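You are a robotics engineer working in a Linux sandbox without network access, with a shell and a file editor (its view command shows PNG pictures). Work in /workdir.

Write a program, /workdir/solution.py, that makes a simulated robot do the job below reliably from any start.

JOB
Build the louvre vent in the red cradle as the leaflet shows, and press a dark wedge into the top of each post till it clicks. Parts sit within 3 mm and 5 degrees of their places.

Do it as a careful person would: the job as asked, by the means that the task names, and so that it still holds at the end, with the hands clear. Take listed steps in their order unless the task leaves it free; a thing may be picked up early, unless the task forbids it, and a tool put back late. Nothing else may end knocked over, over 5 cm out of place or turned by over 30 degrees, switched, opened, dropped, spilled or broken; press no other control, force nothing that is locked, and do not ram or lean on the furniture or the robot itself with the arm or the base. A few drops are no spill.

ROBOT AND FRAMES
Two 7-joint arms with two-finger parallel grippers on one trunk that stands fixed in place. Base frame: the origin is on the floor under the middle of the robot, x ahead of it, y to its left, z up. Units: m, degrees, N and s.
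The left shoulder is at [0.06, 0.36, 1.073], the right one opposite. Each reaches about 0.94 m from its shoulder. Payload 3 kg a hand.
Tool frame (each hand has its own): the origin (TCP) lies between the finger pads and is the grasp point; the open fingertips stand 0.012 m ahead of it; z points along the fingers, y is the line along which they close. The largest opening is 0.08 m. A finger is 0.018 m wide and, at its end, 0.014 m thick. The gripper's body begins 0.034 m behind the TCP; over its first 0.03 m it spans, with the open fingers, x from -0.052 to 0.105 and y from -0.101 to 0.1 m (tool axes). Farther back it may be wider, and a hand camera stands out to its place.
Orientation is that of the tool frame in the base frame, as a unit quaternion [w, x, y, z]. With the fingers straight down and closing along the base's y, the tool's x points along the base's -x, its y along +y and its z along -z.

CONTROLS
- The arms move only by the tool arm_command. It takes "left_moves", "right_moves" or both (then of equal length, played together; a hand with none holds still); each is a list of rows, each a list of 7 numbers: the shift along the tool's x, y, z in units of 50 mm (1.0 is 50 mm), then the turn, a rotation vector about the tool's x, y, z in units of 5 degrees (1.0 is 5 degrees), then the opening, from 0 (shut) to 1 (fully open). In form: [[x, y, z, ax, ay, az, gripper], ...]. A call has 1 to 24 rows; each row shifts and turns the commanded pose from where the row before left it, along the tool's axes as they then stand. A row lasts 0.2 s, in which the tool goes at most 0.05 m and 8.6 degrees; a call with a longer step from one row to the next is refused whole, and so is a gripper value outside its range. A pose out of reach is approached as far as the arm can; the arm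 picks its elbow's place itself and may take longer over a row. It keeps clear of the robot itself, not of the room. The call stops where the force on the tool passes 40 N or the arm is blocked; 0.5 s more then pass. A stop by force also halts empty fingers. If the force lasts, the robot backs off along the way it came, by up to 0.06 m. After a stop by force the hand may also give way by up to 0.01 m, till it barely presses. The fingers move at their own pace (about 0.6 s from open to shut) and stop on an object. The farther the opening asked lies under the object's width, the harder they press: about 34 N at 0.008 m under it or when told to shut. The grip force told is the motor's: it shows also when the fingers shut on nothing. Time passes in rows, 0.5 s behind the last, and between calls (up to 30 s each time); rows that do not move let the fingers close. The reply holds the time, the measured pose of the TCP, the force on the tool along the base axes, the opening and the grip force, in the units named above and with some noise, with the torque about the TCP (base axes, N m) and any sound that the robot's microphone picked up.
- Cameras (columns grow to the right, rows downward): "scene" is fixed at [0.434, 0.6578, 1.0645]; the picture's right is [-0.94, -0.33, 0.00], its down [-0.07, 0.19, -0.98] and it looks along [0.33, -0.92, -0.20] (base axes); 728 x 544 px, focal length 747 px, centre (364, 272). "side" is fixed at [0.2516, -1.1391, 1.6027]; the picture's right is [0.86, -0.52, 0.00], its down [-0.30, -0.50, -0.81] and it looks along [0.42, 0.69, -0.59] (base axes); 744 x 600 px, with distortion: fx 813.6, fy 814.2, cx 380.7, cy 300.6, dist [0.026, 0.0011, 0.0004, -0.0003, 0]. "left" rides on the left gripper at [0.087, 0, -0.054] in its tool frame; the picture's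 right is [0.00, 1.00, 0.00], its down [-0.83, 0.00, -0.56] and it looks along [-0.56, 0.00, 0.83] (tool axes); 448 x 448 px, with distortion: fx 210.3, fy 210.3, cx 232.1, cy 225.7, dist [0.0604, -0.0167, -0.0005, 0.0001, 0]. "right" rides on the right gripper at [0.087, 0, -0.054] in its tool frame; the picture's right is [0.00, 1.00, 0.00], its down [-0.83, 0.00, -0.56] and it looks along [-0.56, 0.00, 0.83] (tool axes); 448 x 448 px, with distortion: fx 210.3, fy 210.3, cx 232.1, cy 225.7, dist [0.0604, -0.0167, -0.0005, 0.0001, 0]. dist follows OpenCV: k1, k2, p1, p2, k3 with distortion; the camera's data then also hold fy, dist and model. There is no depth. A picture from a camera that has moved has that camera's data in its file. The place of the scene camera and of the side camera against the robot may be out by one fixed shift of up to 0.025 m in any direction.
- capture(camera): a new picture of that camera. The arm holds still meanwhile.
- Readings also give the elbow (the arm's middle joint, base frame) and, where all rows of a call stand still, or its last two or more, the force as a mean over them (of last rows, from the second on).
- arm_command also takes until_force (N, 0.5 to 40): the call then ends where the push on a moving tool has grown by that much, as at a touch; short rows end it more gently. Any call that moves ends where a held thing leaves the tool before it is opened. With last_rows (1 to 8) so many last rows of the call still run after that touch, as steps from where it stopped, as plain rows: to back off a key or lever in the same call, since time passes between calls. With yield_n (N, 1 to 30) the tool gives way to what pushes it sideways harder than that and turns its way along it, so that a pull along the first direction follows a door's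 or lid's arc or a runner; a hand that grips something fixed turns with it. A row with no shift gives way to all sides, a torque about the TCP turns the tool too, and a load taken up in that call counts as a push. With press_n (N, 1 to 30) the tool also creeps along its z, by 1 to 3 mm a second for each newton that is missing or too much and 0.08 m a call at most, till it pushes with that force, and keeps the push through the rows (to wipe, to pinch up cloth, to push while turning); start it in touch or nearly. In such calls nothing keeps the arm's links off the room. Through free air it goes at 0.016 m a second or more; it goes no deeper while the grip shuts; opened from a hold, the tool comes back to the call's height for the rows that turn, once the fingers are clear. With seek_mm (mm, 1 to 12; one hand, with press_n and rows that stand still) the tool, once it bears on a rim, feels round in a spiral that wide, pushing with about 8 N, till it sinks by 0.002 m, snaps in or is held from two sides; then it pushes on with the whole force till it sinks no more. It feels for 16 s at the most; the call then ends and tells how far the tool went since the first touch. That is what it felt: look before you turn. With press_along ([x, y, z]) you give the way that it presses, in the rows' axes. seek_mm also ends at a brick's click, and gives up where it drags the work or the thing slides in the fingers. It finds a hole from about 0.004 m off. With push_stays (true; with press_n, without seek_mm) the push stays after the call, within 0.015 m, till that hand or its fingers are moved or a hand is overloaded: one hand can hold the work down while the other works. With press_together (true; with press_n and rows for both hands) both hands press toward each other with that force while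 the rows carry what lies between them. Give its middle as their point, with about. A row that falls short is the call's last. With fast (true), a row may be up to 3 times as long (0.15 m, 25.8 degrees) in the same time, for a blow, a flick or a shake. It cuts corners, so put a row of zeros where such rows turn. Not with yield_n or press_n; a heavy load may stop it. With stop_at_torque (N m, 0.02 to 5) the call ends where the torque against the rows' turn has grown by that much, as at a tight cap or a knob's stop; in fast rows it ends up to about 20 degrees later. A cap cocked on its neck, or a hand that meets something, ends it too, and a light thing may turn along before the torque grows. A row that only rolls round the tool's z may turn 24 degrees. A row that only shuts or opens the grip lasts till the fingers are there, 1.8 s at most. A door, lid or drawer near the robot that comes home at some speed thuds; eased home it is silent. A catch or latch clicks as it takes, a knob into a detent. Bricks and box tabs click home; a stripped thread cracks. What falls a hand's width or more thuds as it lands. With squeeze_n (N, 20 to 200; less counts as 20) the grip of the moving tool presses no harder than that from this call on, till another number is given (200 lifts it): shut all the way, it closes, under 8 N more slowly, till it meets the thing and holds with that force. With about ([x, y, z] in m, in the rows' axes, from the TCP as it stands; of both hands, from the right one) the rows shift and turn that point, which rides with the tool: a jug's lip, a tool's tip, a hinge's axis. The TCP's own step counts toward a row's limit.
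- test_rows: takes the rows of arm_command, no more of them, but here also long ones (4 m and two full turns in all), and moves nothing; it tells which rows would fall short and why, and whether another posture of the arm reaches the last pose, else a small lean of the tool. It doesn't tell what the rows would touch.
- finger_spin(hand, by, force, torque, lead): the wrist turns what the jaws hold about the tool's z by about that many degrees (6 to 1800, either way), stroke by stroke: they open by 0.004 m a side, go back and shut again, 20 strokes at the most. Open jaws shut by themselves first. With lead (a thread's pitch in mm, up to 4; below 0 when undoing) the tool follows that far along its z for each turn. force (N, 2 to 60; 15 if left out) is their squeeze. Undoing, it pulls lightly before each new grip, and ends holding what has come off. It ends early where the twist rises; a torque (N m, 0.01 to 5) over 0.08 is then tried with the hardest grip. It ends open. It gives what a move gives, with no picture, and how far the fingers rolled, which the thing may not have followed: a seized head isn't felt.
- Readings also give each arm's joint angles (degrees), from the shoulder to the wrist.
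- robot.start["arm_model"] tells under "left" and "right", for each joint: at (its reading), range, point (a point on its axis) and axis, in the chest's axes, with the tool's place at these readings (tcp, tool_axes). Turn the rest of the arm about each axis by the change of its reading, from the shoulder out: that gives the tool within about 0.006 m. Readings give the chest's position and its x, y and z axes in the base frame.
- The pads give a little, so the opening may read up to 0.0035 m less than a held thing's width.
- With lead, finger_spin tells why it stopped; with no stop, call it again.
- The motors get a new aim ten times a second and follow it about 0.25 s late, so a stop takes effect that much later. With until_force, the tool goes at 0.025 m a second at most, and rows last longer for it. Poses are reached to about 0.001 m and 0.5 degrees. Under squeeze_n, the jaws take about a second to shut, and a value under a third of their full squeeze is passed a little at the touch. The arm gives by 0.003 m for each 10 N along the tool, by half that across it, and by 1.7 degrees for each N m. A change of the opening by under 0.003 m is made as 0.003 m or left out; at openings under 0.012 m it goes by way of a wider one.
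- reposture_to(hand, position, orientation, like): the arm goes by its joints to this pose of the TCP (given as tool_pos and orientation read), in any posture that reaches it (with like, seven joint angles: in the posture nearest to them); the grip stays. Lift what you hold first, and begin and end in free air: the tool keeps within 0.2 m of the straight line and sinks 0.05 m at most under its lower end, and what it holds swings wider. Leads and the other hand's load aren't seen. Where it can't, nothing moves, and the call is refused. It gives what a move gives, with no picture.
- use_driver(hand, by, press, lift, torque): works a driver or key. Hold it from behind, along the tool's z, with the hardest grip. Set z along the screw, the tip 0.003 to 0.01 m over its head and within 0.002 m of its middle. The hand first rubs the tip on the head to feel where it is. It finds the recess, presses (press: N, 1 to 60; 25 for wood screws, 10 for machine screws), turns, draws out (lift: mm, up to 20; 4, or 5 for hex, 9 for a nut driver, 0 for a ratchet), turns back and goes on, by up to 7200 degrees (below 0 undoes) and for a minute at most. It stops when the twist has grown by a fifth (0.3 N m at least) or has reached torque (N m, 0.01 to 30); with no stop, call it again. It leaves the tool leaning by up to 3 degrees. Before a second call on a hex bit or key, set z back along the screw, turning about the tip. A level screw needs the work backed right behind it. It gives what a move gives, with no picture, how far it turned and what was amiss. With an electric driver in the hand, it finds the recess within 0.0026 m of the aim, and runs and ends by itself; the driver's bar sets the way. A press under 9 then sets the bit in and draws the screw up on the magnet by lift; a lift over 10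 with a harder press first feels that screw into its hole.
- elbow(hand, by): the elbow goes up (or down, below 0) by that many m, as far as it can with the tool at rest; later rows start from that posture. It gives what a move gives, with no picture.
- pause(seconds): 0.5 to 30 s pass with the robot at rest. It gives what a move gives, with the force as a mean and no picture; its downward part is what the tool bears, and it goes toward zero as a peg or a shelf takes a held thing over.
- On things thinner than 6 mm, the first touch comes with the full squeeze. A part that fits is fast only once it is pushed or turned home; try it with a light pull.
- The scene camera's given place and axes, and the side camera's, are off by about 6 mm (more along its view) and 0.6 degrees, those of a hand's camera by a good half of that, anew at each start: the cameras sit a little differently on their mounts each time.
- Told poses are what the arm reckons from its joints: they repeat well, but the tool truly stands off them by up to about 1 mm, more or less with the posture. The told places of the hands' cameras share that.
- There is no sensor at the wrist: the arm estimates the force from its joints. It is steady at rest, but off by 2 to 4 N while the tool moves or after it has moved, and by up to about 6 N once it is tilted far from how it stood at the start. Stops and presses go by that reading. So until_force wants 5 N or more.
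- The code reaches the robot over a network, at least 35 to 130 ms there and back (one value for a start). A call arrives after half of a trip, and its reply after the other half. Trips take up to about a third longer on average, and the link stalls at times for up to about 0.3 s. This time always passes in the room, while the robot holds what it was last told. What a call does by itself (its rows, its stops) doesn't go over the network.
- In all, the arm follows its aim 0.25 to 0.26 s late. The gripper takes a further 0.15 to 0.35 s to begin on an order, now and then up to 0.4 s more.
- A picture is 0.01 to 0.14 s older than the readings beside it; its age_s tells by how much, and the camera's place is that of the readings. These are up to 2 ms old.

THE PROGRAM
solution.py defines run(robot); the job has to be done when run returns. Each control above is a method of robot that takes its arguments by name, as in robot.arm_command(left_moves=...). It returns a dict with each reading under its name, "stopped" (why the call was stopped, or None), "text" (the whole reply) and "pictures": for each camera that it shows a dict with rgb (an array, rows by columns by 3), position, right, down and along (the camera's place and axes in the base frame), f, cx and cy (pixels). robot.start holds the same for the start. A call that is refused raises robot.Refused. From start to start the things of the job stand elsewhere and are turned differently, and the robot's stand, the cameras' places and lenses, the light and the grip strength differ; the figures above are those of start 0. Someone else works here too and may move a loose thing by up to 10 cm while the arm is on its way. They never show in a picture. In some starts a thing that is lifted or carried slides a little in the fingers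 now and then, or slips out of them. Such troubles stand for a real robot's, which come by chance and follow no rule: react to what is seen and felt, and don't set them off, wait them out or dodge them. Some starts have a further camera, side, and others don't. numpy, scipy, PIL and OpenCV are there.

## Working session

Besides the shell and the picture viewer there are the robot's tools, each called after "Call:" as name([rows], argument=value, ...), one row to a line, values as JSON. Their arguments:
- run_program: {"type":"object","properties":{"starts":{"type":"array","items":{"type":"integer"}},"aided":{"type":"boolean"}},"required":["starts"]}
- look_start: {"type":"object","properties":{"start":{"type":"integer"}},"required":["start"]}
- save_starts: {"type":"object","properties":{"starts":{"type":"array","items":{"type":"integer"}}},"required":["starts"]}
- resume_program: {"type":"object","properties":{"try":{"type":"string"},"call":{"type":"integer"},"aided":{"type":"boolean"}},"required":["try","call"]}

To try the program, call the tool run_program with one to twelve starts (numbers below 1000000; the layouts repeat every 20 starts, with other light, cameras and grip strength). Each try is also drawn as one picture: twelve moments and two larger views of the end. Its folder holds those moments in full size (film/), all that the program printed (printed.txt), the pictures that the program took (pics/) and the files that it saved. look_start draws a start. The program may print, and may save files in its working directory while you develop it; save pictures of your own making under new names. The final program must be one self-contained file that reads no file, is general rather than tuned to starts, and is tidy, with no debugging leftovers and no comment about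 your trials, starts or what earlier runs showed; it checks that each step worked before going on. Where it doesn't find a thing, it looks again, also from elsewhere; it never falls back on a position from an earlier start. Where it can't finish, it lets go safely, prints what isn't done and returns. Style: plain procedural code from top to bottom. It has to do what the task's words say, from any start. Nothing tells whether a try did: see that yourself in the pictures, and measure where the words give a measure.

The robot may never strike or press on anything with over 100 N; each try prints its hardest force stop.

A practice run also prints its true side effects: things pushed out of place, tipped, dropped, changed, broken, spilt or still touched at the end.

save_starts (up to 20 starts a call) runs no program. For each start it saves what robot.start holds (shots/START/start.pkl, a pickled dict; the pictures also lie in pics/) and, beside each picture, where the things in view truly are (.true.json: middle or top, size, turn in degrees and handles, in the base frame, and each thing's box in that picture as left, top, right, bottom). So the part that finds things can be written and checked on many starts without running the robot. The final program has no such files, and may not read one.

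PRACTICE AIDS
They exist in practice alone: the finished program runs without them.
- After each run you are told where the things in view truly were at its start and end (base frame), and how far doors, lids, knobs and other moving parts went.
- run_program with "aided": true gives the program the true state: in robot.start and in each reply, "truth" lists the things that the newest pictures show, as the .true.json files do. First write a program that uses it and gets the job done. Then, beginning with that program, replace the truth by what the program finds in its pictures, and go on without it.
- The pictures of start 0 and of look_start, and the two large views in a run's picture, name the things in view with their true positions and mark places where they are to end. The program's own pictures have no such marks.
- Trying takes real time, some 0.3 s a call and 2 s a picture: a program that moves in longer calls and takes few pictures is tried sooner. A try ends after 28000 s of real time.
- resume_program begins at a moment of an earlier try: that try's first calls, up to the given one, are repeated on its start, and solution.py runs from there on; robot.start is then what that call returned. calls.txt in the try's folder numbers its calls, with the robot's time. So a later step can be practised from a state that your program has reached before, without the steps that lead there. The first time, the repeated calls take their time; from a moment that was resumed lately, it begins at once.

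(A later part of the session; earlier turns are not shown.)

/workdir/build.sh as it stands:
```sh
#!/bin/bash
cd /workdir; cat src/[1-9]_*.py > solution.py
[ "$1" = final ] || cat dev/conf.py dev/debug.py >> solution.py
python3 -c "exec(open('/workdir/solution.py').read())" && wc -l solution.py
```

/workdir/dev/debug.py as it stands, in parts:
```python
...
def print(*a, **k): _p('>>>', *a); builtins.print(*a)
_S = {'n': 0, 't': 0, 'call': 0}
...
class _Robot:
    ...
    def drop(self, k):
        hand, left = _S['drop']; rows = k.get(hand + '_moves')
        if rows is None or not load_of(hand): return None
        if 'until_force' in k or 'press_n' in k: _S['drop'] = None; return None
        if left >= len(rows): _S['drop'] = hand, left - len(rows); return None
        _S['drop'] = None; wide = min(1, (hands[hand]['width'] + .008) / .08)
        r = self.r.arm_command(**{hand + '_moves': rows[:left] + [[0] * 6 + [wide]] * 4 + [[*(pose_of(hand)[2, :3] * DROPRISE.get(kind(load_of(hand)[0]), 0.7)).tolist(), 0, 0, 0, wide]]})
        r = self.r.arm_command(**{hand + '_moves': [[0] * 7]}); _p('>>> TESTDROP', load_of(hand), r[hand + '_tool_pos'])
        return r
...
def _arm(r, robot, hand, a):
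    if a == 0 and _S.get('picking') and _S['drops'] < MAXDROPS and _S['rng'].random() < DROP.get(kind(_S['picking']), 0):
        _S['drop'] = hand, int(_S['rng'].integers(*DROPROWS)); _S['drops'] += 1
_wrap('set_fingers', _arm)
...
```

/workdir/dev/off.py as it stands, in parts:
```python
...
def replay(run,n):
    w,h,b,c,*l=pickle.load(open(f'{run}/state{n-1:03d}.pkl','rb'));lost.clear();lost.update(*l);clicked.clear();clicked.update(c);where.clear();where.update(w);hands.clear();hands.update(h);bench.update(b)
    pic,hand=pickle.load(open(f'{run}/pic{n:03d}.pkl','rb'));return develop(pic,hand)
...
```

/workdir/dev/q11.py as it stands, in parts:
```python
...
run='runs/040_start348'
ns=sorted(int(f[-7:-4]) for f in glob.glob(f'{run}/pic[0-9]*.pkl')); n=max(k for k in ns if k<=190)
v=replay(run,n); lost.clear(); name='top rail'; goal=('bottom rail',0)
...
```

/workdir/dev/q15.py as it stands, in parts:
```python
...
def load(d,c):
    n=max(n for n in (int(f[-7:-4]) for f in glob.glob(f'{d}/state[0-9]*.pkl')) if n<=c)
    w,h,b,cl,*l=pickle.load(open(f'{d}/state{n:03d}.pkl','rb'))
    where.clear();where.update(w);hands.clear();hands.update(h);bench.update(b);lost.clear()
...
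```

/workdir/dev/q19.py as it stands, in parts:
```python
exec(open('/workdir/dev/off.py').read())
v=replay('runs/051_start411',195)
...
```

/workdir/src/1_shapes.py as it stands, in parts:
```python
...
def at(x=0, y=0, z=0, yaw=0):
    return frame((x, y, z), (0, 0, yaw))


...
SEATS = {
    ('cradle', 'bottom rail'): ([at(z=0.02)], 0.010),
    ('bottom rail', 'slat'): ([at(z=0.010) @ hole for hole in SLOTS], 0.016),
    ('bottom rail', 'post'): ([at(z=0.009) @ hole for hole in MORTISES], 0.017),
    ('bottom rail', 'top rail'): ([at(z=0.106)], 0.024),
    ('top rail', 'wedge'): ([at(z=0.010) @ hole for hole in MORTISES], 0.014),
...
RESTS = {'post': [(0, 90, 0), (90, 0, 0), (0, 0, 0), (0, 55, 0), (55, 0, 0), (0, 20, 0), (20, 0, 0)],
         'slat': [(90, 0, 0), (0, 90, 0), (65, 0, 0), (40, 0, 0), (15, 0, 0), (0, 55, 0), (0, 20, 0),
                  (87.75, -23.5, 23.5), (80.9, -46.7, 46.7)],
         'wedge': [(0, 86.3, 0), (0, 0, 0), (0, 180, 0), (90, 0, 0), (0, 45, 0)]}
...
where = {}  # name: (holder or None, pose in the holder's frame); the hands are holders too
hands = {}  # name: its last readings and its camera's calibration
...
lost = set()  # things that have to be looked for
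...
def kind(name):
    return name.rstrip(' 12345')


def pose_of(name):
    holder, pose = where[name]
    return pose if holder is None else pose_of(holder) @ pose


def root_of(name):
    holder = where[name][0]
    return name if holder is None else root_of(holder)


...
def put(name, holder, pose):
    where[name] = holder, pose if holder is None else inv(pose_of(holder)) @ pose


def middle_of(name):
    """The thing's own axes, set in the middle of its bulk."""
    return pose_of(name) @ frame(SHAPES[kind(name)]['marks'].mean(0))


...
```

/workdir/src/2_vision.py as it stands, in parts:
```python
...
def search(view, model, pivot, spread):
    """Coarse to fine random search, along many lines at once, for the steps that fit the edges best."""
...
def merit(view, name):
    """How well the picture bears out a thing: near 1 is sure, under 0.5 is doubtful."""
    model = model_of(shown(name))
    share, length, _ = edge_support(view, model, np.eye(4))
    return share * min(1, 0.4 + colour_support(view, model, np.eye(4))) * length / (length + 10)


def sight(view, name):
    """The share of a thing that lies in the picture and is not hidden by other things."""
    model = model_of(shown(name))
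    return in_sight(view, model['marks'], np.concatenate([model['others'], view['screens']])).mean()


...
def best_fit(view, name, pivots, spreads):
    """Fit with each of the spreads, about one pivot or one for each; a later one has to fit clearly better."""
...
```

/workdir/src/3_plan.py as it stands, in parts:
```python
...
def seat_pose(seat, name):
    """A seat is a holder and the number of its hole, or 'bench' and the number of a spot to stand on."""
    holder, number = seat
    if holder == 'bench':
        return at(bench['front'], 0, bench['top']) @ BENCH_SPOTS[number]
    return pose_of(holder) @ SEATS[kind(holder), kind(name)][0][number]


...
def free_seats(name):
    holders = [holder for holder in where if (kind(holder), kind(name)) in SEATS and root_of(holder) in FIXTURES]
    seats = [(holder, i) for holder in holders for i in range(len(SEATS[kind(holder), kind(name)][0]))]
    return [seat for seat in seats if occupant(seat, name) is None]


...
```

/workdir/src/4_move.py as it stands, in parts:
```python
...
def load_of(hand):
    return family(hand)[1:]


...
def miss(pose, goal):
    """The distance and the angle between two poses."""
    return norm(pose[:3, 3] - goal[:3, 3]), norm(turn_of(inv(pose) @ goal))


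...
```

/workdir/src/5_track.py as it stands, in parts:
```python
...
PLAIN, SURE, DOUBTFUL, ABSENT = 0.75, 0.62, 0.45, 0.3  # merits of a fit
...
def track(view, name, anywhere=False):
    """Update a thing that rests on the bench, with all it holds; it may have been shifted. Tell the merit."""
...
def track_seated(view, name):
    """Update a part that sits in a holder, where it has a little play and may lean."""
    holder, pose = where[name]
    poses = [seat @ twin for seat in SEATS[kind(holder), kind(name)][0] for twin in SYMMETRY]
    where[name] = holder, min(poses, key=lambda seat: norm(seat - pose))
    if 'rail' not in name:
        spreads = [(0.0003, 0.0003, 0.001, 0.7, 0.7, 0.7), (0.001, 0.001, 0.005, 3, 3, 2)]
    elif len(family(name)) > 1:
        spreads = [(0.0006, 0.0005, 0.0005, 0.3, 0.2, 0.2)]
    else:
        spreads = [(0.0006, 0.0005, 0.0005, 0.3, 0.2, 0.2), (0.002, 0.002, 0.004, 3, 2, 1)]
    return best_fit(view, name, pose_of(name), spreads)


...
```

View /tmp/m.png

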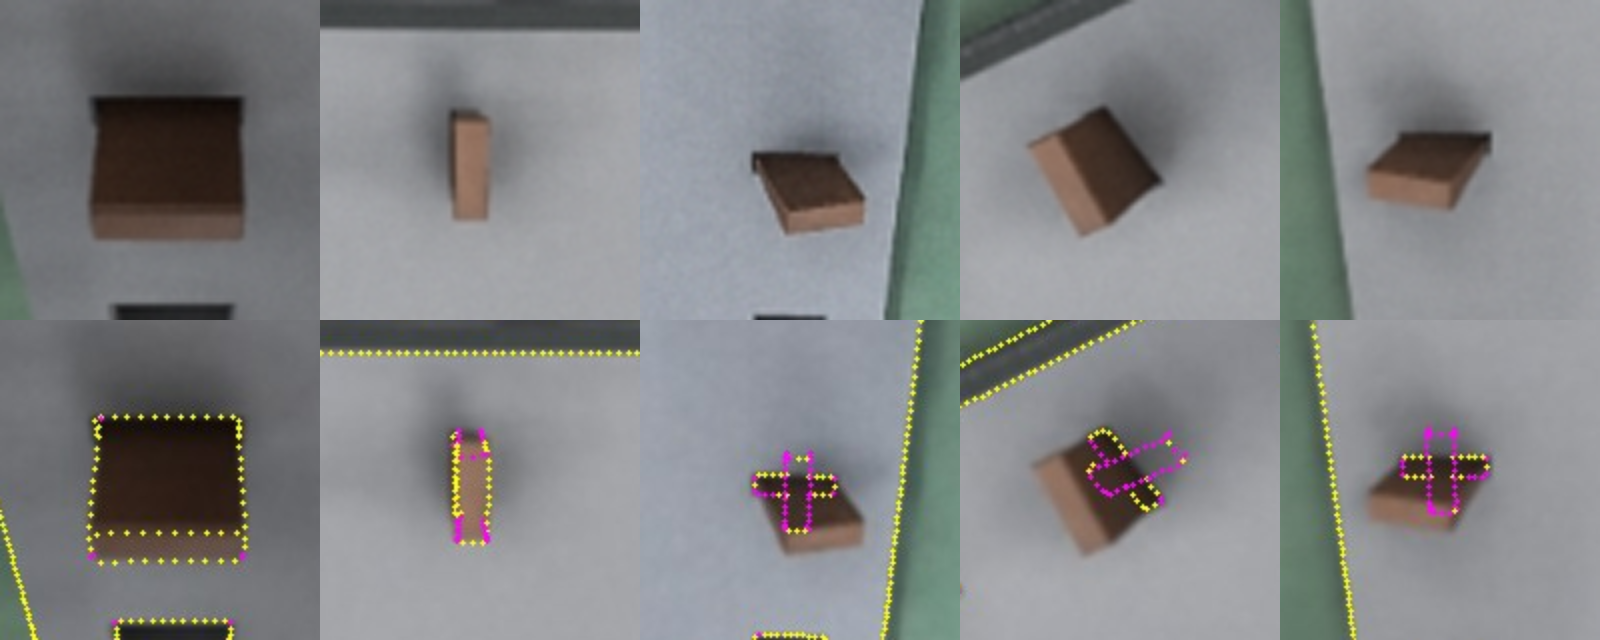

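```bash
cd /workdir; sed -n 150,351p src/2_vision.py
```

```text
def polish(view, model, pivot, spread, steps):
    """Robust least squares on the edges found within a few pixels, to a fraction of a pixel."""
    for reach in (3.0, 2.0, 1.5):
        marks, normals, lengths = outline(view, model, shifts(pivot, spread, steps))
        if lengths.sum() < 10:
            break
        across = np.arange(-reach - 1, reach + 1.1, 0.5)
        line = pixels(view, marks).T[:, None] + across[:, None] * normals[:, None]
        profile = np.mean([cv2.remap(view['light'], np.float32(line + k * normals[:, None, ::-1] * (1, -1)), None,
                                     cv2.INTER_CUBIC, borderMode=cv2.BORDER_REPLICATE) for k in (-1, 0, 1)], 0)
        grey = (np.maximum(profile, 1) ** (1 / GAMMA)).mean(1, keepdims=True)
        rise = (profile[:, 2:] - profile[:, :-2]) / grey ** (GAMMA - 1) / (grey + 40)
        rise = norm(rise, axis=2) * 273 / view['faint']
        before, peak, after = rise[:, :-2], rise[:, 1:-1], rise[:, 2:]
        appeal = np.sqrt(peak) * (peak >= before) * (peak > after) * np.exp(-0.5 * (across[2:-2] / reach) ** 2)
        i = np.arange(len(marks)), appeal.argmax(1)
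        off = across[2:-2][i[1]] + 0.25 * (before - after)[i] / np.minimum((before - 2 * peak + after)[i], -1e-6)
        trust = lengths / (4 + lengths.sum() / 100) * np.clip(peak[i] / 2 - 0.3, 0, 1) * (appeal[i] > 0)
        slope, change = slopes(view, marks, normals, pivot, spread), np.zeros(6)
        for _ in range(6):
            weight = trust / (1 + ((slope @ change - off) / (0.45 * reach)) ** 2) ** 2
            change = np.linalg.solve(slope.T * weight @ slope + np.eye(6), slope.T * weight @ off - steps)
        steps = steps + change
    return steps


def fit(view, model, pivot, spread):
    """The motion that lays the model on the picture."""
    spread = np.array(spread, float)
    return shifts(pivot, spread, polish(view, model, pivot, spread, search(view, model, pivot, spread)))


def calibrate(view):
    """Correct the camera's place on the hand by the open fingers, and learn how it shows the bench's green."""
    hand, tool, nothing = view['hand'], pose_of(view['hand']), np.zeros((0, 4, 4))
    marks, runs = marks_of(np.concatenate([PAD_EDGES, PAD_EDGES * (1, -1, 1)]))
    pads = {'marks': moved(tool, marks), 'runs': runs @ tool[:3, :3].T, 'blocks': nothing, 'others': nothing}
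    bare = dict(view, screens=nothing)
    fits = [fit(bare, pads, view['camera'], (0.003, 0.003, 0.005, 0.2, 0.2, 0.3)) for _ in range(3)]
    share, shift = max(((edge_support(bare, pads, shift)[0], shift) for shift in fits), key=itemgetter(0))
    if share < 0.7:
        return False
    tints = view['tint'][view['valid']]
    redness = np.maximum(tints[:, 0], tints[:, 1] - 0.1)
    green = np.median(tints[redness < np.percentile(redness, 20)], axis=0)
    hands[hand]['mount'] = hands[hand]['mount'] @ inv(view['camera']) @ inv(shift) @ view['camera']
    hands[hand]['green'] = hands[hand]['green'] + green
    view['camera'], view['tint'] = inv(shift) @ view['camera'], view['tint'] - green
    return True


def front_edge(view):
    """How far ahead the bench's green begins."""
    x, y = np.meshgrid(np.arange(0.45, 0.7, 0.005), view['camera'][1, 3] + np.linspace(-0.15, 0.15, 30))
    tint = view['tint'][cells(view, pixels(view, np.c_[x.ravel(), y.ravel(), [bench['top']] * x.size]))]
    green = (abs(tint[:, :2]) < 0.08).all(1).reshape(x.shape).mean(0) > 0.3
    return x[0, green].min(initial=0.7)


def on_bench(points):
    return (abs(points[..., 0] - 0.79) < 0.35) & (abs(points[..., 1]) < 0.74)


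def novelty(view, name):
    """For each pixel 1, or less where it shows a known thing that can be taken for this one."""
    doubles = known([*family(name), 'cradle', 'rack'])
    (rows, columns), eye = np.indices(view['valid'].shape)[:, 2::4, 2::4], view['camera'][:3, 3]
    covered = hidden(eye, eye + 2 * rays_through(view, rows.ravel(), columns.ravel()), blocks_of(doubles))
    return cv2.resize(np.where(covered, 0.3, 1).reshape(rows.shape), view['valid'].shape[::-1])


def guesses(view, alike, name, rest, centre, radius, angle):
    """A few scored poses of a thing that rests in this way, from where its colours show and from its upper edges."""
    where[name] = None, frame(turn=rest)
    where[name] = None, at(z=bench['top'] - heights(blocks_of([name]))[0].min()) @ pose_of(name)
    model, eye = model_of(family(name)), view['camera'][:3, 3]

    def uppermost(points, count):
        covered = hidden(ZENITH, points - (0, 0, 0.002), model['blocks'] @ np.diag([1.05, 1.05, 1.05, 1]))
        return dice.choice(np.nonzero(covered & ~hidden(ZENITH, points, model['blocks']))[0], count)

    some, few = uppermost(model['spots'], 50), uppermost(model['marks'], 70)
    spots, tints, marks, runs = model['spots'][some], model['tints'][some], model['marks'][few], model['runs'][few]
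    colour = (np.bincount(tints, minlength=len(COLOURS)) ** 2 / (alike.sum((1, 2)) + 1000)).argmax()
    seeds = dice.choice(alike[0].size, 200000, p=unit(alike[colour].ravel() + 1e-9) ** 2)
    rays = rays_through(view, *np.unravel_index(seeds, alike[0].shape))
    anchors = spots[dice.choice(np.nonzero(tints == colour)[0], len(seeds))]
    levels = dice.choice([0] if name in FIXTURES else LEVELS, (len(seeds), 1))
    points = eye + rays * (anchors[:, 2:] + levels - eye[2]) / np.minimum(rays[:, 2:], -1e-3)
    keep = np.nonzero(on_bench(points) & (norm(points[:, :2] - centre[:2, 3], axis=1) < radius + 0.15))[0][:40000]
    keep = keep[borne(points[keep, :2], bench['top'] + levels[keep, 0] - 0.004, obstacles(family(name)))][:16000]
    keep = keep[~hidden(eye, points[keep], np.concatenate([model['others'], view['screens']]))]
    if len(keep) < 10:
        return []
    poses = frame(points[keep], dice.uniform(-angle, angle, (len(keep), 1)) * (0, 0, 1)) @ frame(-anchors[keep])
    size = norm(marks[:, :2], axis=1).max()
    for reach in (4.0, 2.5, 1.5):
        spot = pixels(view, marks, poses)
        along = pixels(view, marks + runs, poses) - spot
        normals = np.stack([along[:, 1], -along[:, 0]], -1)
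        off = view['distance'][(direction_of(normals), *cells(view, spot))]
        match = np.log(0.1 + alike[(tints, *cells(view, pixels(view, spots, poses)))]).mean(1)
        score = (1 / (1 + (off / reach) ** 2)).mean(1) * np.exp(match)
        score *= norm((poses @ pose_of(name) - centre)[:, :2, 3], axis=1) < radius
        good, order, ends = [], np.argsort(-score), poses[:, :2] @ [[0, size], [0, 0], [0, 0], [1, 1]]
        while len(order) and len(good) < reach ** 2 * 4:
            good.append(order[0])
            order = order[norm(ends[order] - ends[order[0]], axis=1).sum(1) > 0.3 * size]
        nudge = dice.normal(size=(60, 3)) * reach * 0.0012
        nudge[0] = 0
        best = poses[good]
        poses = (best[:, None] @ frame(nudge * (1, 1, 0), nudge * (0, 0, 60 / size))).reshape(-1, 4, 4)
    return [(worth * 0.9 ** i, best[i] @ pose_of(name)) for i, worth in enumerate(score[good]) if worth > 0]


def shown(name):
    """The things whose edges tell where this one is: what stands on the bench is known by its load too."""
    return family(name) if where[name][0] is None else [name]


def merit(view, name):
    """How well the picture bears out a thing: near 1 is sure, under 0.5 is doubtful."""
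    model = model_of(shown(name))
    share, length, _ = edge_support(view, model, np.eye(4))
    return share * min(1, 0.4 + colour_support(view, model, np.eye(4))) * length / (length + 10)


def sight(view, name):
    """The share of a thing that lies in the picture and is not hidden by other things."""
    model = model_of(shown(name))
    return in_sight(view, model['marks'], np.concatenate([model['others'], view['screens']])).mean()


def line_of_sight(view, name):
    middle = middle_of(name)[:3, 3]
    return aimed(middle, middle - view['camera'][:3, 3])


def settle(view, name, pivot, spread):
    """Fit a thing to the picture, but not a small part into what it rests on; tell the merit of the fit."""
    put(name, where[name][0], fit(view, model_of(shown(name)), pivot, spread) @ pose_of(name))
    if where[name][0] is None and kind(name) in RESTS:
        nearer = frame(np.arange(13)[:, None] * -0.001 * line_of_sight(view, name)[:3, 2])
        free = clearance(nearer[:, None] @ blocks_of([name]), obstacles(family(name))) > -0.0007
        where[name] = None, nearer[free.argmax()] @ pose_of(name)
    return merit(view, name)


def best_fit(view, name, pivots, spreads):
    """Fit with each of the spreads, about one pivot or one for each; a later one has to fit clearly better."""
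    start, best = where[name], (-1, None)
    for rank, (pivot, spread) in enumerate(zip(np.broadcast_to(pivots, (len(spreads), 4, 4)), spreads)):
        where[name] = start
        if best[0] + 0.05 * rank < 1:
            worth = settle(view, name, pivot, spread)
            if worth > best[0] + 0.05 * rank:
                best = worth, where[name]
    where[name] = best[1]
    return best[0]


def fit_loose(view, name, sighting):
    """Fit a small loose part: as level and as high as it is thought to lie, then freely along a line of sight."""
    pivots = [at(*middle_of(name)[:3, 3])] + [line_of_sight(sighting, name)] * 2
    return best_fit(view, name, pivots, [(0.004, 0.004, 0.0007, 0.7, 0.7, 4), (0.004, 0.004, 0.01, 5, 5, 4),
                                         (0.006, 0.006, 0.03, 15, 15, 6)])


def discover(view, name, near=None):
    """The best fit of a loose thing, anywhere or near (a pose, a radius, an angle): its merit and its pose."""
    start, best, novel = where[name], (0, pose_of(name)), novelty(view, name)
    alike = np.array([likeness(view['tint'], colour) * view['valid'] * novel for colour in range(len(COLOURS))])
    centre, radius, angle = near or (at(x=0.8), 0.9, 180)
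    rests = RESTS.get(kind(name), RAIL_RESTS if name in end_for_end else [(0, 0, 0)])
    rests = [turn_of(centre)] if angle < 180 else rests
    poses = [guess for rest in rests for guess in guesses(view, alike, name, rest, centre, radius, angle)]
    poses = [pose for _, pose in sorted(poses, key=lambda guess: -guess[0])[:8 + len(rests)]]
    while poses:
        where[name] = None, poses.pop(0)
        if name in FIXTURES:
            worth = best_fit(view, name, middle_of(name), [(0.005, 0.005, bench['doubt'], 0.3, 0.3, 2),
                                                           (0.015, 0.015, bench['doubt'], 0.3, 0.3, 6)])
        elif kind(name) in RESTS:
            worth = fit_loose(view, name, view)
        else:
            worth = best_fit(view, name, line_of_sight(view, name), [(0.004, 0.004, 0.012, 5, 5, 4),
                                                                     (0.005, 0.005, 0.03, 15, 15, 6)])
            worth *= 0.85 if pose_of(name)[2, 2] < -0.5 else 1  # a plain underside fits too easily
        model = model_of(shown(name))
        worth *= min(1, edge_support(view, model, np.eye(4))[2] / 6)
        worth *= 0.75 + 0.25 * novel[cells(view, pixels(view, model['spots']))].mean()
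        gap = clearance(blocks_of([name])[None], obstacles([*family(name), 'leaflet']))[0]
        taken = any(norm((middle_of(other) - middle_of(name))[:3, 3]) < 0.015
                    for other in known([name]) if kind(other) == kind(name))
        if worth > best[0] and on_bench(middle_of(name)[:3, 3]) and gap > -0.008 and not taken:
            if 'rail' in name and worth > max(best[0] + 0.05, 0.4):
                poses += [pose_of(name) @ at(x) for x in (-PITCH, PITCH)]
            best = worth, pose_of(name)
    where[name] = start
    return best
```

```bash
cd /workdir; sed -n 40,60p dev/off.py; sed -n 118,150p src/2_vision.py; cat > dev/q20.py <<'EOF'
exec(open('/workdir/dev/off.py').read())
run='runs/056_start438'
for n in (319,321,331,333,336,339,344,347,349,352,354):
    v=replay(run,n); lost.clear(); track(v,'rack')
    seat=SEATS['rack','wedge'][0][1]; out=[]
    for sp in ([(0.0003,0.0003,0.001,0.7,0.7,0.7),(0.001,0.001,0.005,3,3,2)],[(0.0005,0.002,0.005,15,2,1)],[(0.0005,0.003,0.005,20,3,2)]):
        for rep in range(2):
            where['wedge 2']='rack',min(SEATS['rack','wedge'][0],key=lambda s:norm((pose_of('rack')@s)[:2,3]-(.73,.1)))
            w=best_fit(v,'wedge 2',pose_of('wedge 2'),sp)
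            m=middle_of('wedge 2'); out.append('%.2f (%.0f %.0f|%.0f)'%(w,(m[0,3]-.726)*1e3,(m[2,3]-.779)*1e3,np.degrees(np.arcsin(m[0,2]))))
    print(n,'sight %.1f'%sight(v,'wedge 2'),'  '.join(out))
EOF
python3 dev/q20.py
```

```text
    w,h,b,c,*l=pickle.load(open(f'{run}/state{n-1:03d}.pkl','rb'));lost.clear();lost.update(*l);clicked.clear();clicked.update(c);where.clear();where.update(w);hands.clear();hands.update(h);bench.update(b)
    pic,hand=pickle.load(open(f'{run}/pic{n:03d}.pkl','rb'));return develop(pic,hand)
def fmt(P): return '[%.4f %.4f %.4f|%s]' % (*P[:3, 3], ' '.join('%.1f' % a for a in turn_of(P)))
    change = pixels(view, marks, shifts(pivot, spread, np.eye(6) * 0.01)) - pixels(view, marks)
    return (change * normals.T).sum(1).T * 100


def search(view, model, pivot, spread):
    """Coarse to fine random search, along many lines at once, for the steps that fit the edges best."""
    steps = dice.normal(size=(3000, 1, 6)) * dice.uniform(0.5, 1.3, (3000, 1, 1))
    best, reach = np.zeros(6), None
    while reach is None or reach > 0.7:
        shift = shifts(pivot, spread, best)
        marks, normals, lengths = outline(view, model, shift)
        if lengths.sum() < 10:
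            break
        some = np.searchsorted(np.cumsum(lengths), (np.arange(160) + 0.5) * lengths.sum() / 160)
        marks, normals = moved(inv(shift), marks[some]), normals[some]
        slope = slopes(view, marks, normals, pivot, spread)
        stiffness = slope.T @ slope / len(slope)
        if reach is None:
            reach = 1.2
            while np.linalg.det(np.eye(6) + stiffness / reach ** 2) > 60 ** 2:
                reach *= 1.2
        steps[-1, 0] = 0
        spots = pixels(view, marks, shifts(pivot, spread, steps.reshape(-1, 6)))
        off = view['distance'][(direction_of(normals), *cells(view, spots))]
        score = (1 / (1 + (off / reach) ** 2)).mean(1).reshape(len(steps), -1) - 0.003 * (steps ** 2).sum(2)
        lines = np.argsort(-score.max(1))[:min(128, max(8, len(steps) // 2))]
        good = steps[lines, score.argmax(1)[lines]]
        best, reach = good[0], reach * 0.65
        jitter = dice.normal(size=(len(good), 1600 // len(good), 6))
        jitter[:, -1] = 0
        steps = good[:, None] + jitter @ np.linalg.cholesky(inv(4 * np.eye(6) + stiffness / reach ** 2)).T
    return best

319 sight 0.6 0.62 (3 -6|0)  0.62 (3 -6|0)  0.64 (3 -6|0)  0.66 (4 -6|-0)  0.59 (3 -6|2)  0.63 (3 -6|3)
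321 sight 0.6 0.81 (3 -5|0)  0.81 (3 -5|0)  0.79 (4 -5|-1)  0.79 (4 -5|-1)  0.79 (4 -5|-2)  0.79 (4 -5|-1)
331 sight 0.6 0.23 (5 -6|-0)  0.23 (5 -5|-0)  0.21 (2 -6|-9)  0.20 (2 -6|-9)  0.26 (1 -6|-14)  0.43 (2 -5|-9)
333 sight 0.6 0.21 (5 -5|-0)  0.21 (5 -5|-0)  0.56 (1 -3|-12)  0.58 (1 -3|-12)  0.58 (1 -3|-13)  0.58 (1 -3|-13)
336 sight 0.6 0.45 (3 -10|-2)  0.45 (3 -10|-2)  0.59 (1 -5|-10)  0.59 (1 -5|-10)  0.60 (1 -4|-10)  0.60 (1 -4|-10)
339 sight 0.7 0.25 (3 -1|-2)  0.25 (3 -0|-1)  0.65 (-0 1|-14)  0.67 (-0 1|-14)  0.65 (0 0|-15)  0.65 (0 0|-15)
344 sight 0.6 0.28 (5 -5|-0)  0.28 (5 -5|-0)  0.30 (2 -5|-9)  0.30 (2 -5|-9)  0.46 (2 -5|-10)  0.46 (2 -5|-9)
347 sight 0.7 0.33 (2 -5|-4)  0.35 (2 -5|-4)  0.78 (1 -2|-15)  0.78 (1 -2|-15)  0.79 (1 -2|-16)  0.79 (1 -2|-16)
349 sight 0.6 0.27 (4 -3|-0)  0.28 (4 -3|-1)  0.60 (1 -3|-12)  0.60 (1 -3|-12)  0.57 (1 -3|-13)  0.57 (1 -3|-13)
352 sight 0.6 0.39 (4 -8|-1)  0.44 (4 -8|-1)  0.69 (1 -5|-10)  0.70 (1 -5|-10)  0.65 (1 -4|-10)  0.65 (1 -4|-10)
354 sight 0.6 0.28 (2 -3|-1)  0.29 (3 -3|-1)  0.56 (-1 -3|-15)  0.54 (-1 -3|-15)  0.58 (-1 -3|-16)  0.58 (-1 -3|-16)
```

```bash
cd /workdir; python3 - <<'EOF'
import glob,re,os
for f in sorted(glob.glob('runs/*/log.txt')):
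    L=open(f).read().split('\n')
    for i,l in enumerate(L):
        if 'has slipped' in l and not any('TEST' in x for x in L[max(0,i-3):i]):
            j=max(k for k in range(i) if L[k].startswith('PICK') or k==0)
            g=[k for k in range(j,i) if re.search(r'fingers \w+ 0 ->',L[k])]
            after=[x.split()[0] for x in L[(g[-1]+1 if g else j):i] if x.strip() and not x.strip().startswith(('fit','end_up','follow','discover'))]
            print(f[5:-8],' '.join(L[j].split()[3:8])[:28],'|',' '.join(after)[:70],'|',l[8:20])
EOF
```

```text
010_start36 top rail right w44 lean | INSERT | top rail has
011_start20 slat 4 right w40 lean |  | slat has sli
011_start20 slat 2 right w40 lean | INSERT | slat has sli
011_start24 wedge 2 right w20 lean | INSERT HEARD | wedge has sl
011_start26 post 2 right w22 lean |  | post has sli
011_start35 slat 1 right w40 lean |  | slat has sli
011_start35 slat 5 left w40 lean | >>> | slat has sli
013_start27 slat 4 right w40 lean | INSERT HEARD | slat has sli
014_start20 slat 4 right w40 lean |  | slat has sli
014_start35 slat 4 left w40 lean |  | slat has sli
014_start39 slat 4 right w40 lean |  | slat has sli
014_start39 wedge 1 right w20 lean | INSERT HEARD | wedge has sl
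014_start39 wedge 1 left w20 lean |  | wedge has sl
016_start58 slat 5 right w40 lean |  | slat has sli
017_start43 slat 3 left w40 lean |  | slat has sli
017_start43 post 1 left w44 lean |  | post has sli
017_start48 post 1 left w44 lean | HEARD | post has sli
017_start49 bottom rail right w44 lean | INSERT travel look travel look | bottom rail 
017_start49 slat 5 right w40 lean | INSERT HEARD | slat has sli
017_start63 slat 2 left w40 lean |  | slat has sli
017_start63 slat 2 left w40 lean |  | slat has sli
019_start21 slat 2 right w40 lean |  | slat has sli
019_start21 slat 1 right w40 lean | INSERT travel look look feel look look feel look look feel look >>> IN | slat has sli
019_start44 post 1 left w44 lean | INSERT | post has sli
019_start56 slat 4 right w40 lean | HEARD | slat has sli
019_start56 slat 2 right w40 lean |  | slat has sli
019_start56 post 2 right w44 lean |  | post has sli
019_start56 top rail right w44 lean | INSERT HEARD | top rail has
021_start208 slat 4 left w6 lean |  | slat has sli
021_start210 top rail right w44 lean | INSERT HEARD | top rail has
021_start215 slat 1 left w40 lean |  | slat has sli
021_start217 top rail right w44 lean | INSERT HEARD | top rail has
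029_start261 top rail left w44 lean | fingers >>> FIND HEARD | top rail has
030_start273 wedge 2 right w20 lean | INSERT HEARD | wedge has sl
030_start277 slat 2 left w40 lean |  | slat has sli
030_start277 top rail left w44 lean |  | top rail has
031_start296 top rail right w44 lean | INSERT HEARD | top rail has
032_start309 slat 1 left w6 lean |  | slat has sli
032_start317 slat 5 left w40 lean | travel HEARD | slat has sli
035_start328 slat 3 left w6 lean | INSERT | slat has sli
035_start328 slat 5 left w40 lean |  | slat has sli
041_start348 slat 1 left w6 lean |  | slat has sli
041_start348 slat 5 right w40 lean | INSERT | slat has sli
041_start368 slat 5 right w40 lean |  | slat has sli
041_start368 slat 5 right w40 lean |  | slat has sli
046_start365 slat 1 left w40 lean |  | slat has sli
046_start371 post 2 right w14 lean |  | post has sli
046_start372 slat 5 right w40 lean |  | slat has sli
046_start372 slat 1 right w40 lean | INSERT | slat has sli
050_start408 top rail right w44 lean | INSERT | top rail has
051_start408 wedge 2 left w20 lean | HEARD | wedge has sl
051_start411 slat 5 left w40 lean |  | slat has sli
051_start416 slat 5 right w40 lean |  | slat has sli
052_start413 post 1 left w44 lean |  | post has sli
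052_start413 post 1 left w44 lean | HEARD | post has sli
052_start416 slat 1 right w40 lean |  | slat has sli
056_start438 wedge 2 left w20 lean |  | wedge has sl
```

```bash
cd /workdir; python3 - <<'EOF'
import glob,re,os,collections
tot=collections.Counter()
for f in sorted(glob.glob('runs/*/log.txt')):
    if int(f[5:8])<10: continue
    L=open(f).read().split('\n'); tot['runs']+=1
    picks=[k for k,l in enumerate(L) if l.startswith('PICK')]+[len(L)]
    any_slip=False
    for a,b in zip(picks,picks[1:]):
        B=L[a:b]
        g=[k for k,l in enumerate(B) if re.search(r'fingers \w+ 0 ->',l)]
        if not g: continue
        hand=B[g[0]].split()[1]
        ho=g[0]+1<len(B) and 'fingers' in B[g[0]+1] and B[g[0]+1].split()[1]!=hand
        z=float(re.search(r'\[\S+ \S+ (\S+)\|',B[0]).group(1))
        ho=z>0.92
        s=[k for k,l in enumerate(B) if 'has slipped' in l]
        forced=any('TESTDROP' in l for l in B)
        if forced: continue
        tot['ho' if ho else 'pick']+=1
        if s:
            tot['ho slip' if ho else 'pick slip']+=1; any_slip=True
            if ho: print(f,B[0])
    tot['runs with slip']+=any_slip
print(tot)
EOF
grep -l "on the floor" runs/*/*.txt 2>/dev/null | head; grep -h "front " runs/05*/log.txt | awk '{print $2}' | sort | uniq -c
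```

```text
runs/029_start261/log.txt PICK 187 t=447 top rail left w44 lean 15 x-40 z21 [0.6317 0.0038 1.1355|-16.8 21.6 73.7]
Counter({'pick': 1733, 'runs': 152, 'ho': 129, 'pick slip': 56, 'runs with slip': 40, 'ho slip': 1})
     14 0.555
     10 0.605
      2 0.610
```

```bash
cd /workdir; python3 - <<'EOF'
p='src/5_track.py'; s=open(p).read()
s=s.replace("""        spreads = [(0.0003, 0.0003, 0.001, 0.7, 0.7, 0.7), (0.001, 0.001, 0.005, 3, 3, 2)]
""","""        spreads = [(0.0003, 0.0003, 0.001, 0.7, 0.7, 0.7), (0.001, 0.001, 0.005, 3, 3, 2)]
        if kind(name) == 'wedge' and name not in clicked:  # it can jam aslant in its notch
            spreads.append((0.0005, 0.003, 0.005, 20, 3, 2))
""")
open(p,'w').write(s)
EOF
cat > dev/q21.py <<'EOF'
exec(open('/workdir/dev/off.py').read())
import os,re
A=[(0.0003,0.0003,0.001,0.7,0.7,0.7),(0.001,0.001,0.005,3,3,2)]; B=A+[(0.0005,0.003,0.005,20,3,2)]
res={'rack':[],'top rail':[],'full':[]}
for run in sorted(glob.glob('runs/05[0-6]_*')):
    ns=sorted(int(f[-7:-4]) for f in glob.glob(run+'/pic[0-9]*.pkl'))
    for n in ns[::2]:
        try: v=replay(run,n)
        except Exception: continue
        if 'top rail' not in where or where['top rail'][0]!='bottom rail' or lost: continue
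        for w in ('wedge 1','wedge 2'):
            if where[w][0]=='rack':
                if sight(v,w)<.3 or sight(v,'rack')<.3: continue
                track(v,'rack'); st=where[w]; r=[]
                for sp in (A,B):
                    where[w]=st; r.append(best_fit(v,w,pose_of(w),sp))
                res['full'].append((*r,miss(where[w][1],st[1])[1],run[5:],n)); where[w]=st
        name='wedge 9'.replace('9','3')
        where[name]=None,at()
        for seat in free_seats(name):
            put(name,seat[0],seat_pose(seat,name)); st=where[name]
            if sight(v,name)<.3: continue
            track(v,root_of(seat[0])); g=merit(v,name); r=[]
            for sp in (A,B):
                where[name]=st; r.append(best_fit(v,name,pose_of(name),sp))
            res[seat[0]].append((*r,g,run[5:],n)); where[name]=None,at()
for k,r in res.items():
    a=np.array([x[:3] for x in r]); print(k,len(r),'pct 50/90/100',np.percentile(a,[50,90,100],axis=0).T.tolist().__repr__()[:0],np.percentile(a,[50,90,100],axis=0).T)
    print([(round(x[0],2),round(x[1],2),round(x[2],2),*x[3:]) for x in r if x[1]>x[0]+.06][:12])
EOF
timeout 560 python3 dev/q21.py
```

```text
rack 97 pct 50/90/100  [[0.11 0.19 0.46]
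 [0.11 0.2  0.46]
 [0.03 0.11 0.17]]
[(np.float64(0.02), np.float64(0.1), np.float64(0.02), '050_start408', 244), (np.float64(0.02), np.float64(0.1), np.float64(0.01), '050_start408', 258), (np.float64(0.06), np.float64(0.27), np.float64(0.06), '051_start416', 382), (np.float64(0.1), np.float64(0.2), np.float64(0.02), '052_start408', 295), (np.float64(0.02), np.float64(0.1), np.float64(0.02), '056_start414', 239)]
top rail 42 pct 50/90/100  [[0.35 0.62 0.68]
 [0.39 0.61 0.67]
 [0.1  0.39 0.54]]
[(np.float64(0.07), np.float64(0.16), np.float64(0.0), '051_start411', 244), (np.float64(0.09), np.float64(0.23), np.float64(0.0), '051_start411', 381), (np.float64(0.36), np.float64(0.6), np.float64(0.27), '051_start411', 742), (np.float64(0.25), np.float64(0.59), np.float64(0.09), '051_start416', 182), (np.float64(0.05), np.float64(0.19), np.float64(0.05), '051_start416', 309), (np.float64(0.38), np.float64(0.67), np.float64(0.05), '052_start408', 303), (np.float64(0.34), np.float64(0.47), np.float64(0.03), '052_start416', 216), (np.float64(0.28), np.float64(0.36), np.float64(0.32), '056_start414', 228)]
full 73 pct 50/90/100  [[ 0.64  0.79  0.83]
 [ 0.64  0.79  0.83]
 [ 0.16  2.08 14.3 ]]
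[(np.float64(0.24), np.float64(0.53), np.float64(14.3), '056_start438', 354), (np.float64(0.25), np.float64(0.65), np.float64(13.05), '056_start438', 366), (np.float64(0.27), np.float64(0.58), np.float64(12.78), '056_start438', 395), (np.float64(0.41), np.float64(0.66), np.float64(10.72), '056_start438', 422), (np.float64(0.29), np.float64(0.64), np.float64(13.07), '056_start438', 435), (np.float64(0.29), np.float64(0.62), np.float64(12.57), '056_start438', 467)]
```

```bash
cd /workdir; cat > dev/q22.py <<'EOF'
exec(open('/workdir/dev/off.py').read())
A=[(0.0003,0.0003,0.001,0.7,0.7,0.7),(0.001,0.001,0.005,3,3,2)]; B=A+[(0.0005,0.003,0.005,20,3,2)]
res=[]
for run in sorted(glob.glob('runs/05[0-6]_*')):
    ns=sorted(int(f[-7:-4]) for f in glob.glob(run+'/pic[0-9]*.pkl'))
    for n in ns:
        w,h,b,c,*l=pickle.load(open(f'{run}/state{n-1:03d}.pkl','rb'))
        if 'top rail' not in w or w['top rail'][0]!='bottom rail' or any(w[k][0] in h for k in w): continue
        if len([r for r in res if r[3]==run[5:]])>14: break
        v=replay(run,n)
        name='wedge 3'; where[name]=None,at(); lost.discard('cradle')
        for seat in [s for s in free_seats(name) if s[0]=='top rail']:
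            put(name,seat[0],seat_pose(seat,name)); st=where[name]
            if sight(v,name)<.2: continue
            track(v,'cradle'); g=merit(v,name); r=[]
            for sp in (A,B):
                where[name]=st; r.append(best_fit(v,name,pose_of(name),sp))
            res.append((*r,g,run[5:],n,norm(v['camera'][:3,3]-pose_of(name)[:3,3]))); where[name]=None,at()
a=np.array([x[:3] for x in res]); print(len(res),np.percentile(a,[50,90,100],axis=0).T)
for x in res:
    if x[1]>.33: print('%.2f %.2f gate %.2f %s %d d%.2f'%x)
EOF
timeout 560 python3 dev/q22.py
```

```text
Traceback (most recent call last):
  File "/workdir/dev/q22.py", line 7, in <module>
    w,h,b,c,*l=pickle.load(open(f'{run}/state{n-1:03d}.pkl','rb'))
                           ~~~~^^^^^^^^^^^^^^^^^^^^^^^^^^^^^^^^^^
FileNotFoundError: [Errno 2] No such file or directory: 'runs/051_start411/state010.pkl'
```

```bash
cd /workdir; sed -i "s|^    for n in ns:|    for n in [n for n in ns if glob.glob(f'{run}/state{n-1:03d}.pkl')]:|" dev/q22.py; timeout 570 python3 dev/q22.py
```

```text
74 [[0.16 0.55 0.66]
 [0.23 0.5  0.66]
 [0.05 0.19 0.35]]
0.59 0.41 gate 0.14 050_start408 225 d0.09
0.66 0.50 gate 0.03 051_start408 189 d0.10
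0.57 0.57 gate 0.07 051_start411 174 d0.23
0.19 0.42 gate 0.19 051_start413 209 d0.33
0.27 0.48 gate 0.14 051_start413 218 d0.28
0.42 0.66 gate 0.19 051_start413 230 d0.24
0.23 0.51 gate 0.16 051_start413 251 d0.32
0.27 0.45 gate 0.15 051_start413 260 d0.28
0.34 0.48 gate 0.20 051_start413 272 d0.24
0.05 0.36 gate 0.05 051_start413 281 d0.28
0.58 0.58 gate 0.01 051_start413 284 d0.17
0.20 0.36 gate 0.14 051_start413 298 d0.32
0.58 0.56 gate 0.04 051_start416 168 d0.22
0.57 0.47 gate 0.03 052_start408 206 d0.10
0.07 0.49 gate 0.12 052_start408 206 d0.28
0.57 0.57 gate 0.03 052_start411 164 d0.23
0.21 0.36 gate 0.00 052_start411 234 d0.30
0.26 0.41 gate 0.00 056_start418 299 d0.08
0.57 0.57 gate 0.35 056_start438 299 d0.09
0.29 0.42 gate 0.05 056_start438 349 d0.43
0.13 0.39 gate 0.01 056_start438 358 d0.31
0.08 0.39 gate 0.00 056_start438 382 d0.31
0.41 0.33 gate 0.05 056_start438 386 d0.17
0.05 0.45 gate 0.05 056_start438 389 d0.43
```

```bash
cd /workdir; grep -A8 "locate wedge.*top rail" runs/0[45]*/log.txt | grep "locate wedge.*top rail\|confirm" | cut -c6-110 | head -20; python3 - <<'EOF'
p='src/5_track.py'; s=open(p).read()
s=s.replace("""        if kind(name) == 'wedge' and name not in clicked:  # it can jam aslant in its notch
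""","""        if (holder, kind(name)) == ('rack', 'wedge'):  # it can jam aslant in its notch
""")
s=s.replace("""    for seat in free_seats(name):
        put(name, seat[0], seat_pose(seat, name))
        if merit(view, name) > ABSENT / 2 and kind(name) in RESTS:
""","""    for seat in free_seats(name):
        put(name, seat[0], seat_pose(seat, name))
        if seat[0] == 'top rail' and norm((pose_of(name) - start[1])[:2, 3]) > 0.03:
            continue  # a bare tenon looks much like a wedge
        if merit(view, name) > ABSENT / 2 and kind(name) in RESTS:
""")
open(p,'w').write(s)
p='dev/debug.py'; s=open(p).read()
s=s.replace("""rows[:left] + [[0] * 6 + [wide]] * 4""","""rows[:left] + ([[*(_S['rng'].uniform(-1, 1, 6) * JOG).tolist(), 0]] if left or _S.get('rose') else []) + [[0] * 6 + [wide]] * 4""")
s=s.replace("""_S['drop'] = hand, left - len(rows); return None""","""_S['drop'] = hand, left - len(rows); _S['rose'] = True; return None""")
s=s.replace("""_S['drops'] += 1""","""_S['drops'] += 1; _S['rose'] = False""")
s=s.replace("""_S['drop'] = hand, int(_S['rng'].integers(*DROPROWS))""","""_S['drop'] = hand, int(_S['rng'].integers(*DROPROWS.get(kind(_S['picking']), (2, 4))))""")
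s=s.replace("""if a == 0 and _S.get('picking') and""","""if a == 0 and _S.get('picking') and not load_of(hand) and hands[hand]['opening'] > 0.003 and where[_S['picking']][0] not in hands and _S['picking'] not in lost and""")
open(p,'w').write(s)
EOF
cat > dev/conf.py <<'EOF'


DROP = {'post': 0.25, 'slat': 0.1, 'wedge': 0.6}
DROPRISE = {}
JOG = (0.03, 0.03, 0, 0.8, 0.8, 0.8)
MAXDROPS = 5
DROPROWS = {'wedge': (1, 3), 'post': (2, 4), 'slat': (2, 4)}
SEED = 0
FRONT = 0.605
ORIGINS = []
FLIP = []
FORCE = []
NUDGE = []
RESUME = None
STOP_AFTER = None
EOF
./build.sh; sed -n 32,42p dev/debug.py | cut -c1-250
```

```text
051_start408/log.txt:     locate wedge 2 0.47 top rail
051_start408/log.txt-     confirm 0.36 [0.7961 -0.0534 0.8755|-0.1 -0.2 71.1]
051_start408/log.txt:     locate wedge 2 0.44 top rail
051_start408/log.txt:     locate wedge 2 0.45 top rail
051_start408/log.txt-     confirm 0.43 [0.7216 -0.2671 0.8714|1.1 -2.5 71.3]
051_start408/log.txt:     locate wedge 2 0.42 top rail
051_start408/log.txt:     locate wedge 2 0.48 top rail
051_start408/log.txt-     confirm 0.54 [0.7215 -0.2670 0.8672|-0.4 -1.4 71.1]
051_start408/log.txt:     locate wedge 2 0.46 top rail
051_start408/log.txt-     confirm 0.41 [0.7216 -0.2672 0.8756|-0.0 -0.2 71.1]
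051_start408/log.txt:     locate wedge 2 0.46 top rail
051_start408/log.txt-     confirm 0.34 [0.7215 -0.2667 0.8758|-0.0 -0.1 71.1]
051_start408/log.txt:     locate wedge 2 0.48 top rail
051_start408/log.txt-     confirm 0.51 [0.7214 -0.2673 0.8673|0.6 -2.2 71.1]
051_start413/log.txt:     locate wedge 1 0.47 top rail
051_start413/log.txt-     confirm 0.60 [0.6265 -0.1900 0.8609|3.0 -0.1 -158.4]
051_start413/log.txt:     locate wedge 1 0.70 top rail
051_start413/log.txt-     confirm 0.47 [0.6258 -0.1910 0.8562|1.0 -4.0 -155.8]
051_start413/log.txt:     locate wedge 1 0.51 top rail
051_start413/log.txt-     confirm 0.61 [0.6267 -0.1898 0.8607|2.8 -0.2 -158.4]
1825 solution.py
    def drop(self, k):
        hand, left = _S['drop']; rows = k.get(hand + '_moves')
        if rows is None or not load_of(hand): return None
        if 'until_force' in k or 'press_n' in k: _S['drop'] = None; return None
        if left >= len(rows): _S['drop'] = hand, left - len(rows); _S['rose'] = True; return None
        _S['drop'] = None; wide = min(1, (hands[hand]['width'] + .008) / .08)
        r = self.r.arm_command(**{hand + '_moves': rows[:left] + ([[*(_S['rng'].uniform(-1, 1, 6) * JOG).tolist(), 0]] if left or _S.get('rose') else []) + [[0] * 6 + [wide]] * 4 + [[*(pose_of(hand)[2, :3] * DROPRISE.get(kind(load_of(hand)[0]), 0.7))
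        r = self.r.arm_command(**{hand + '_moves': [[0] * 7]}); _p('>>> TESTDROP', load_of(hand), r[hand + '_tool_pos'])
        return r
    def __getattr__(self, n):
        def call(**k):
```

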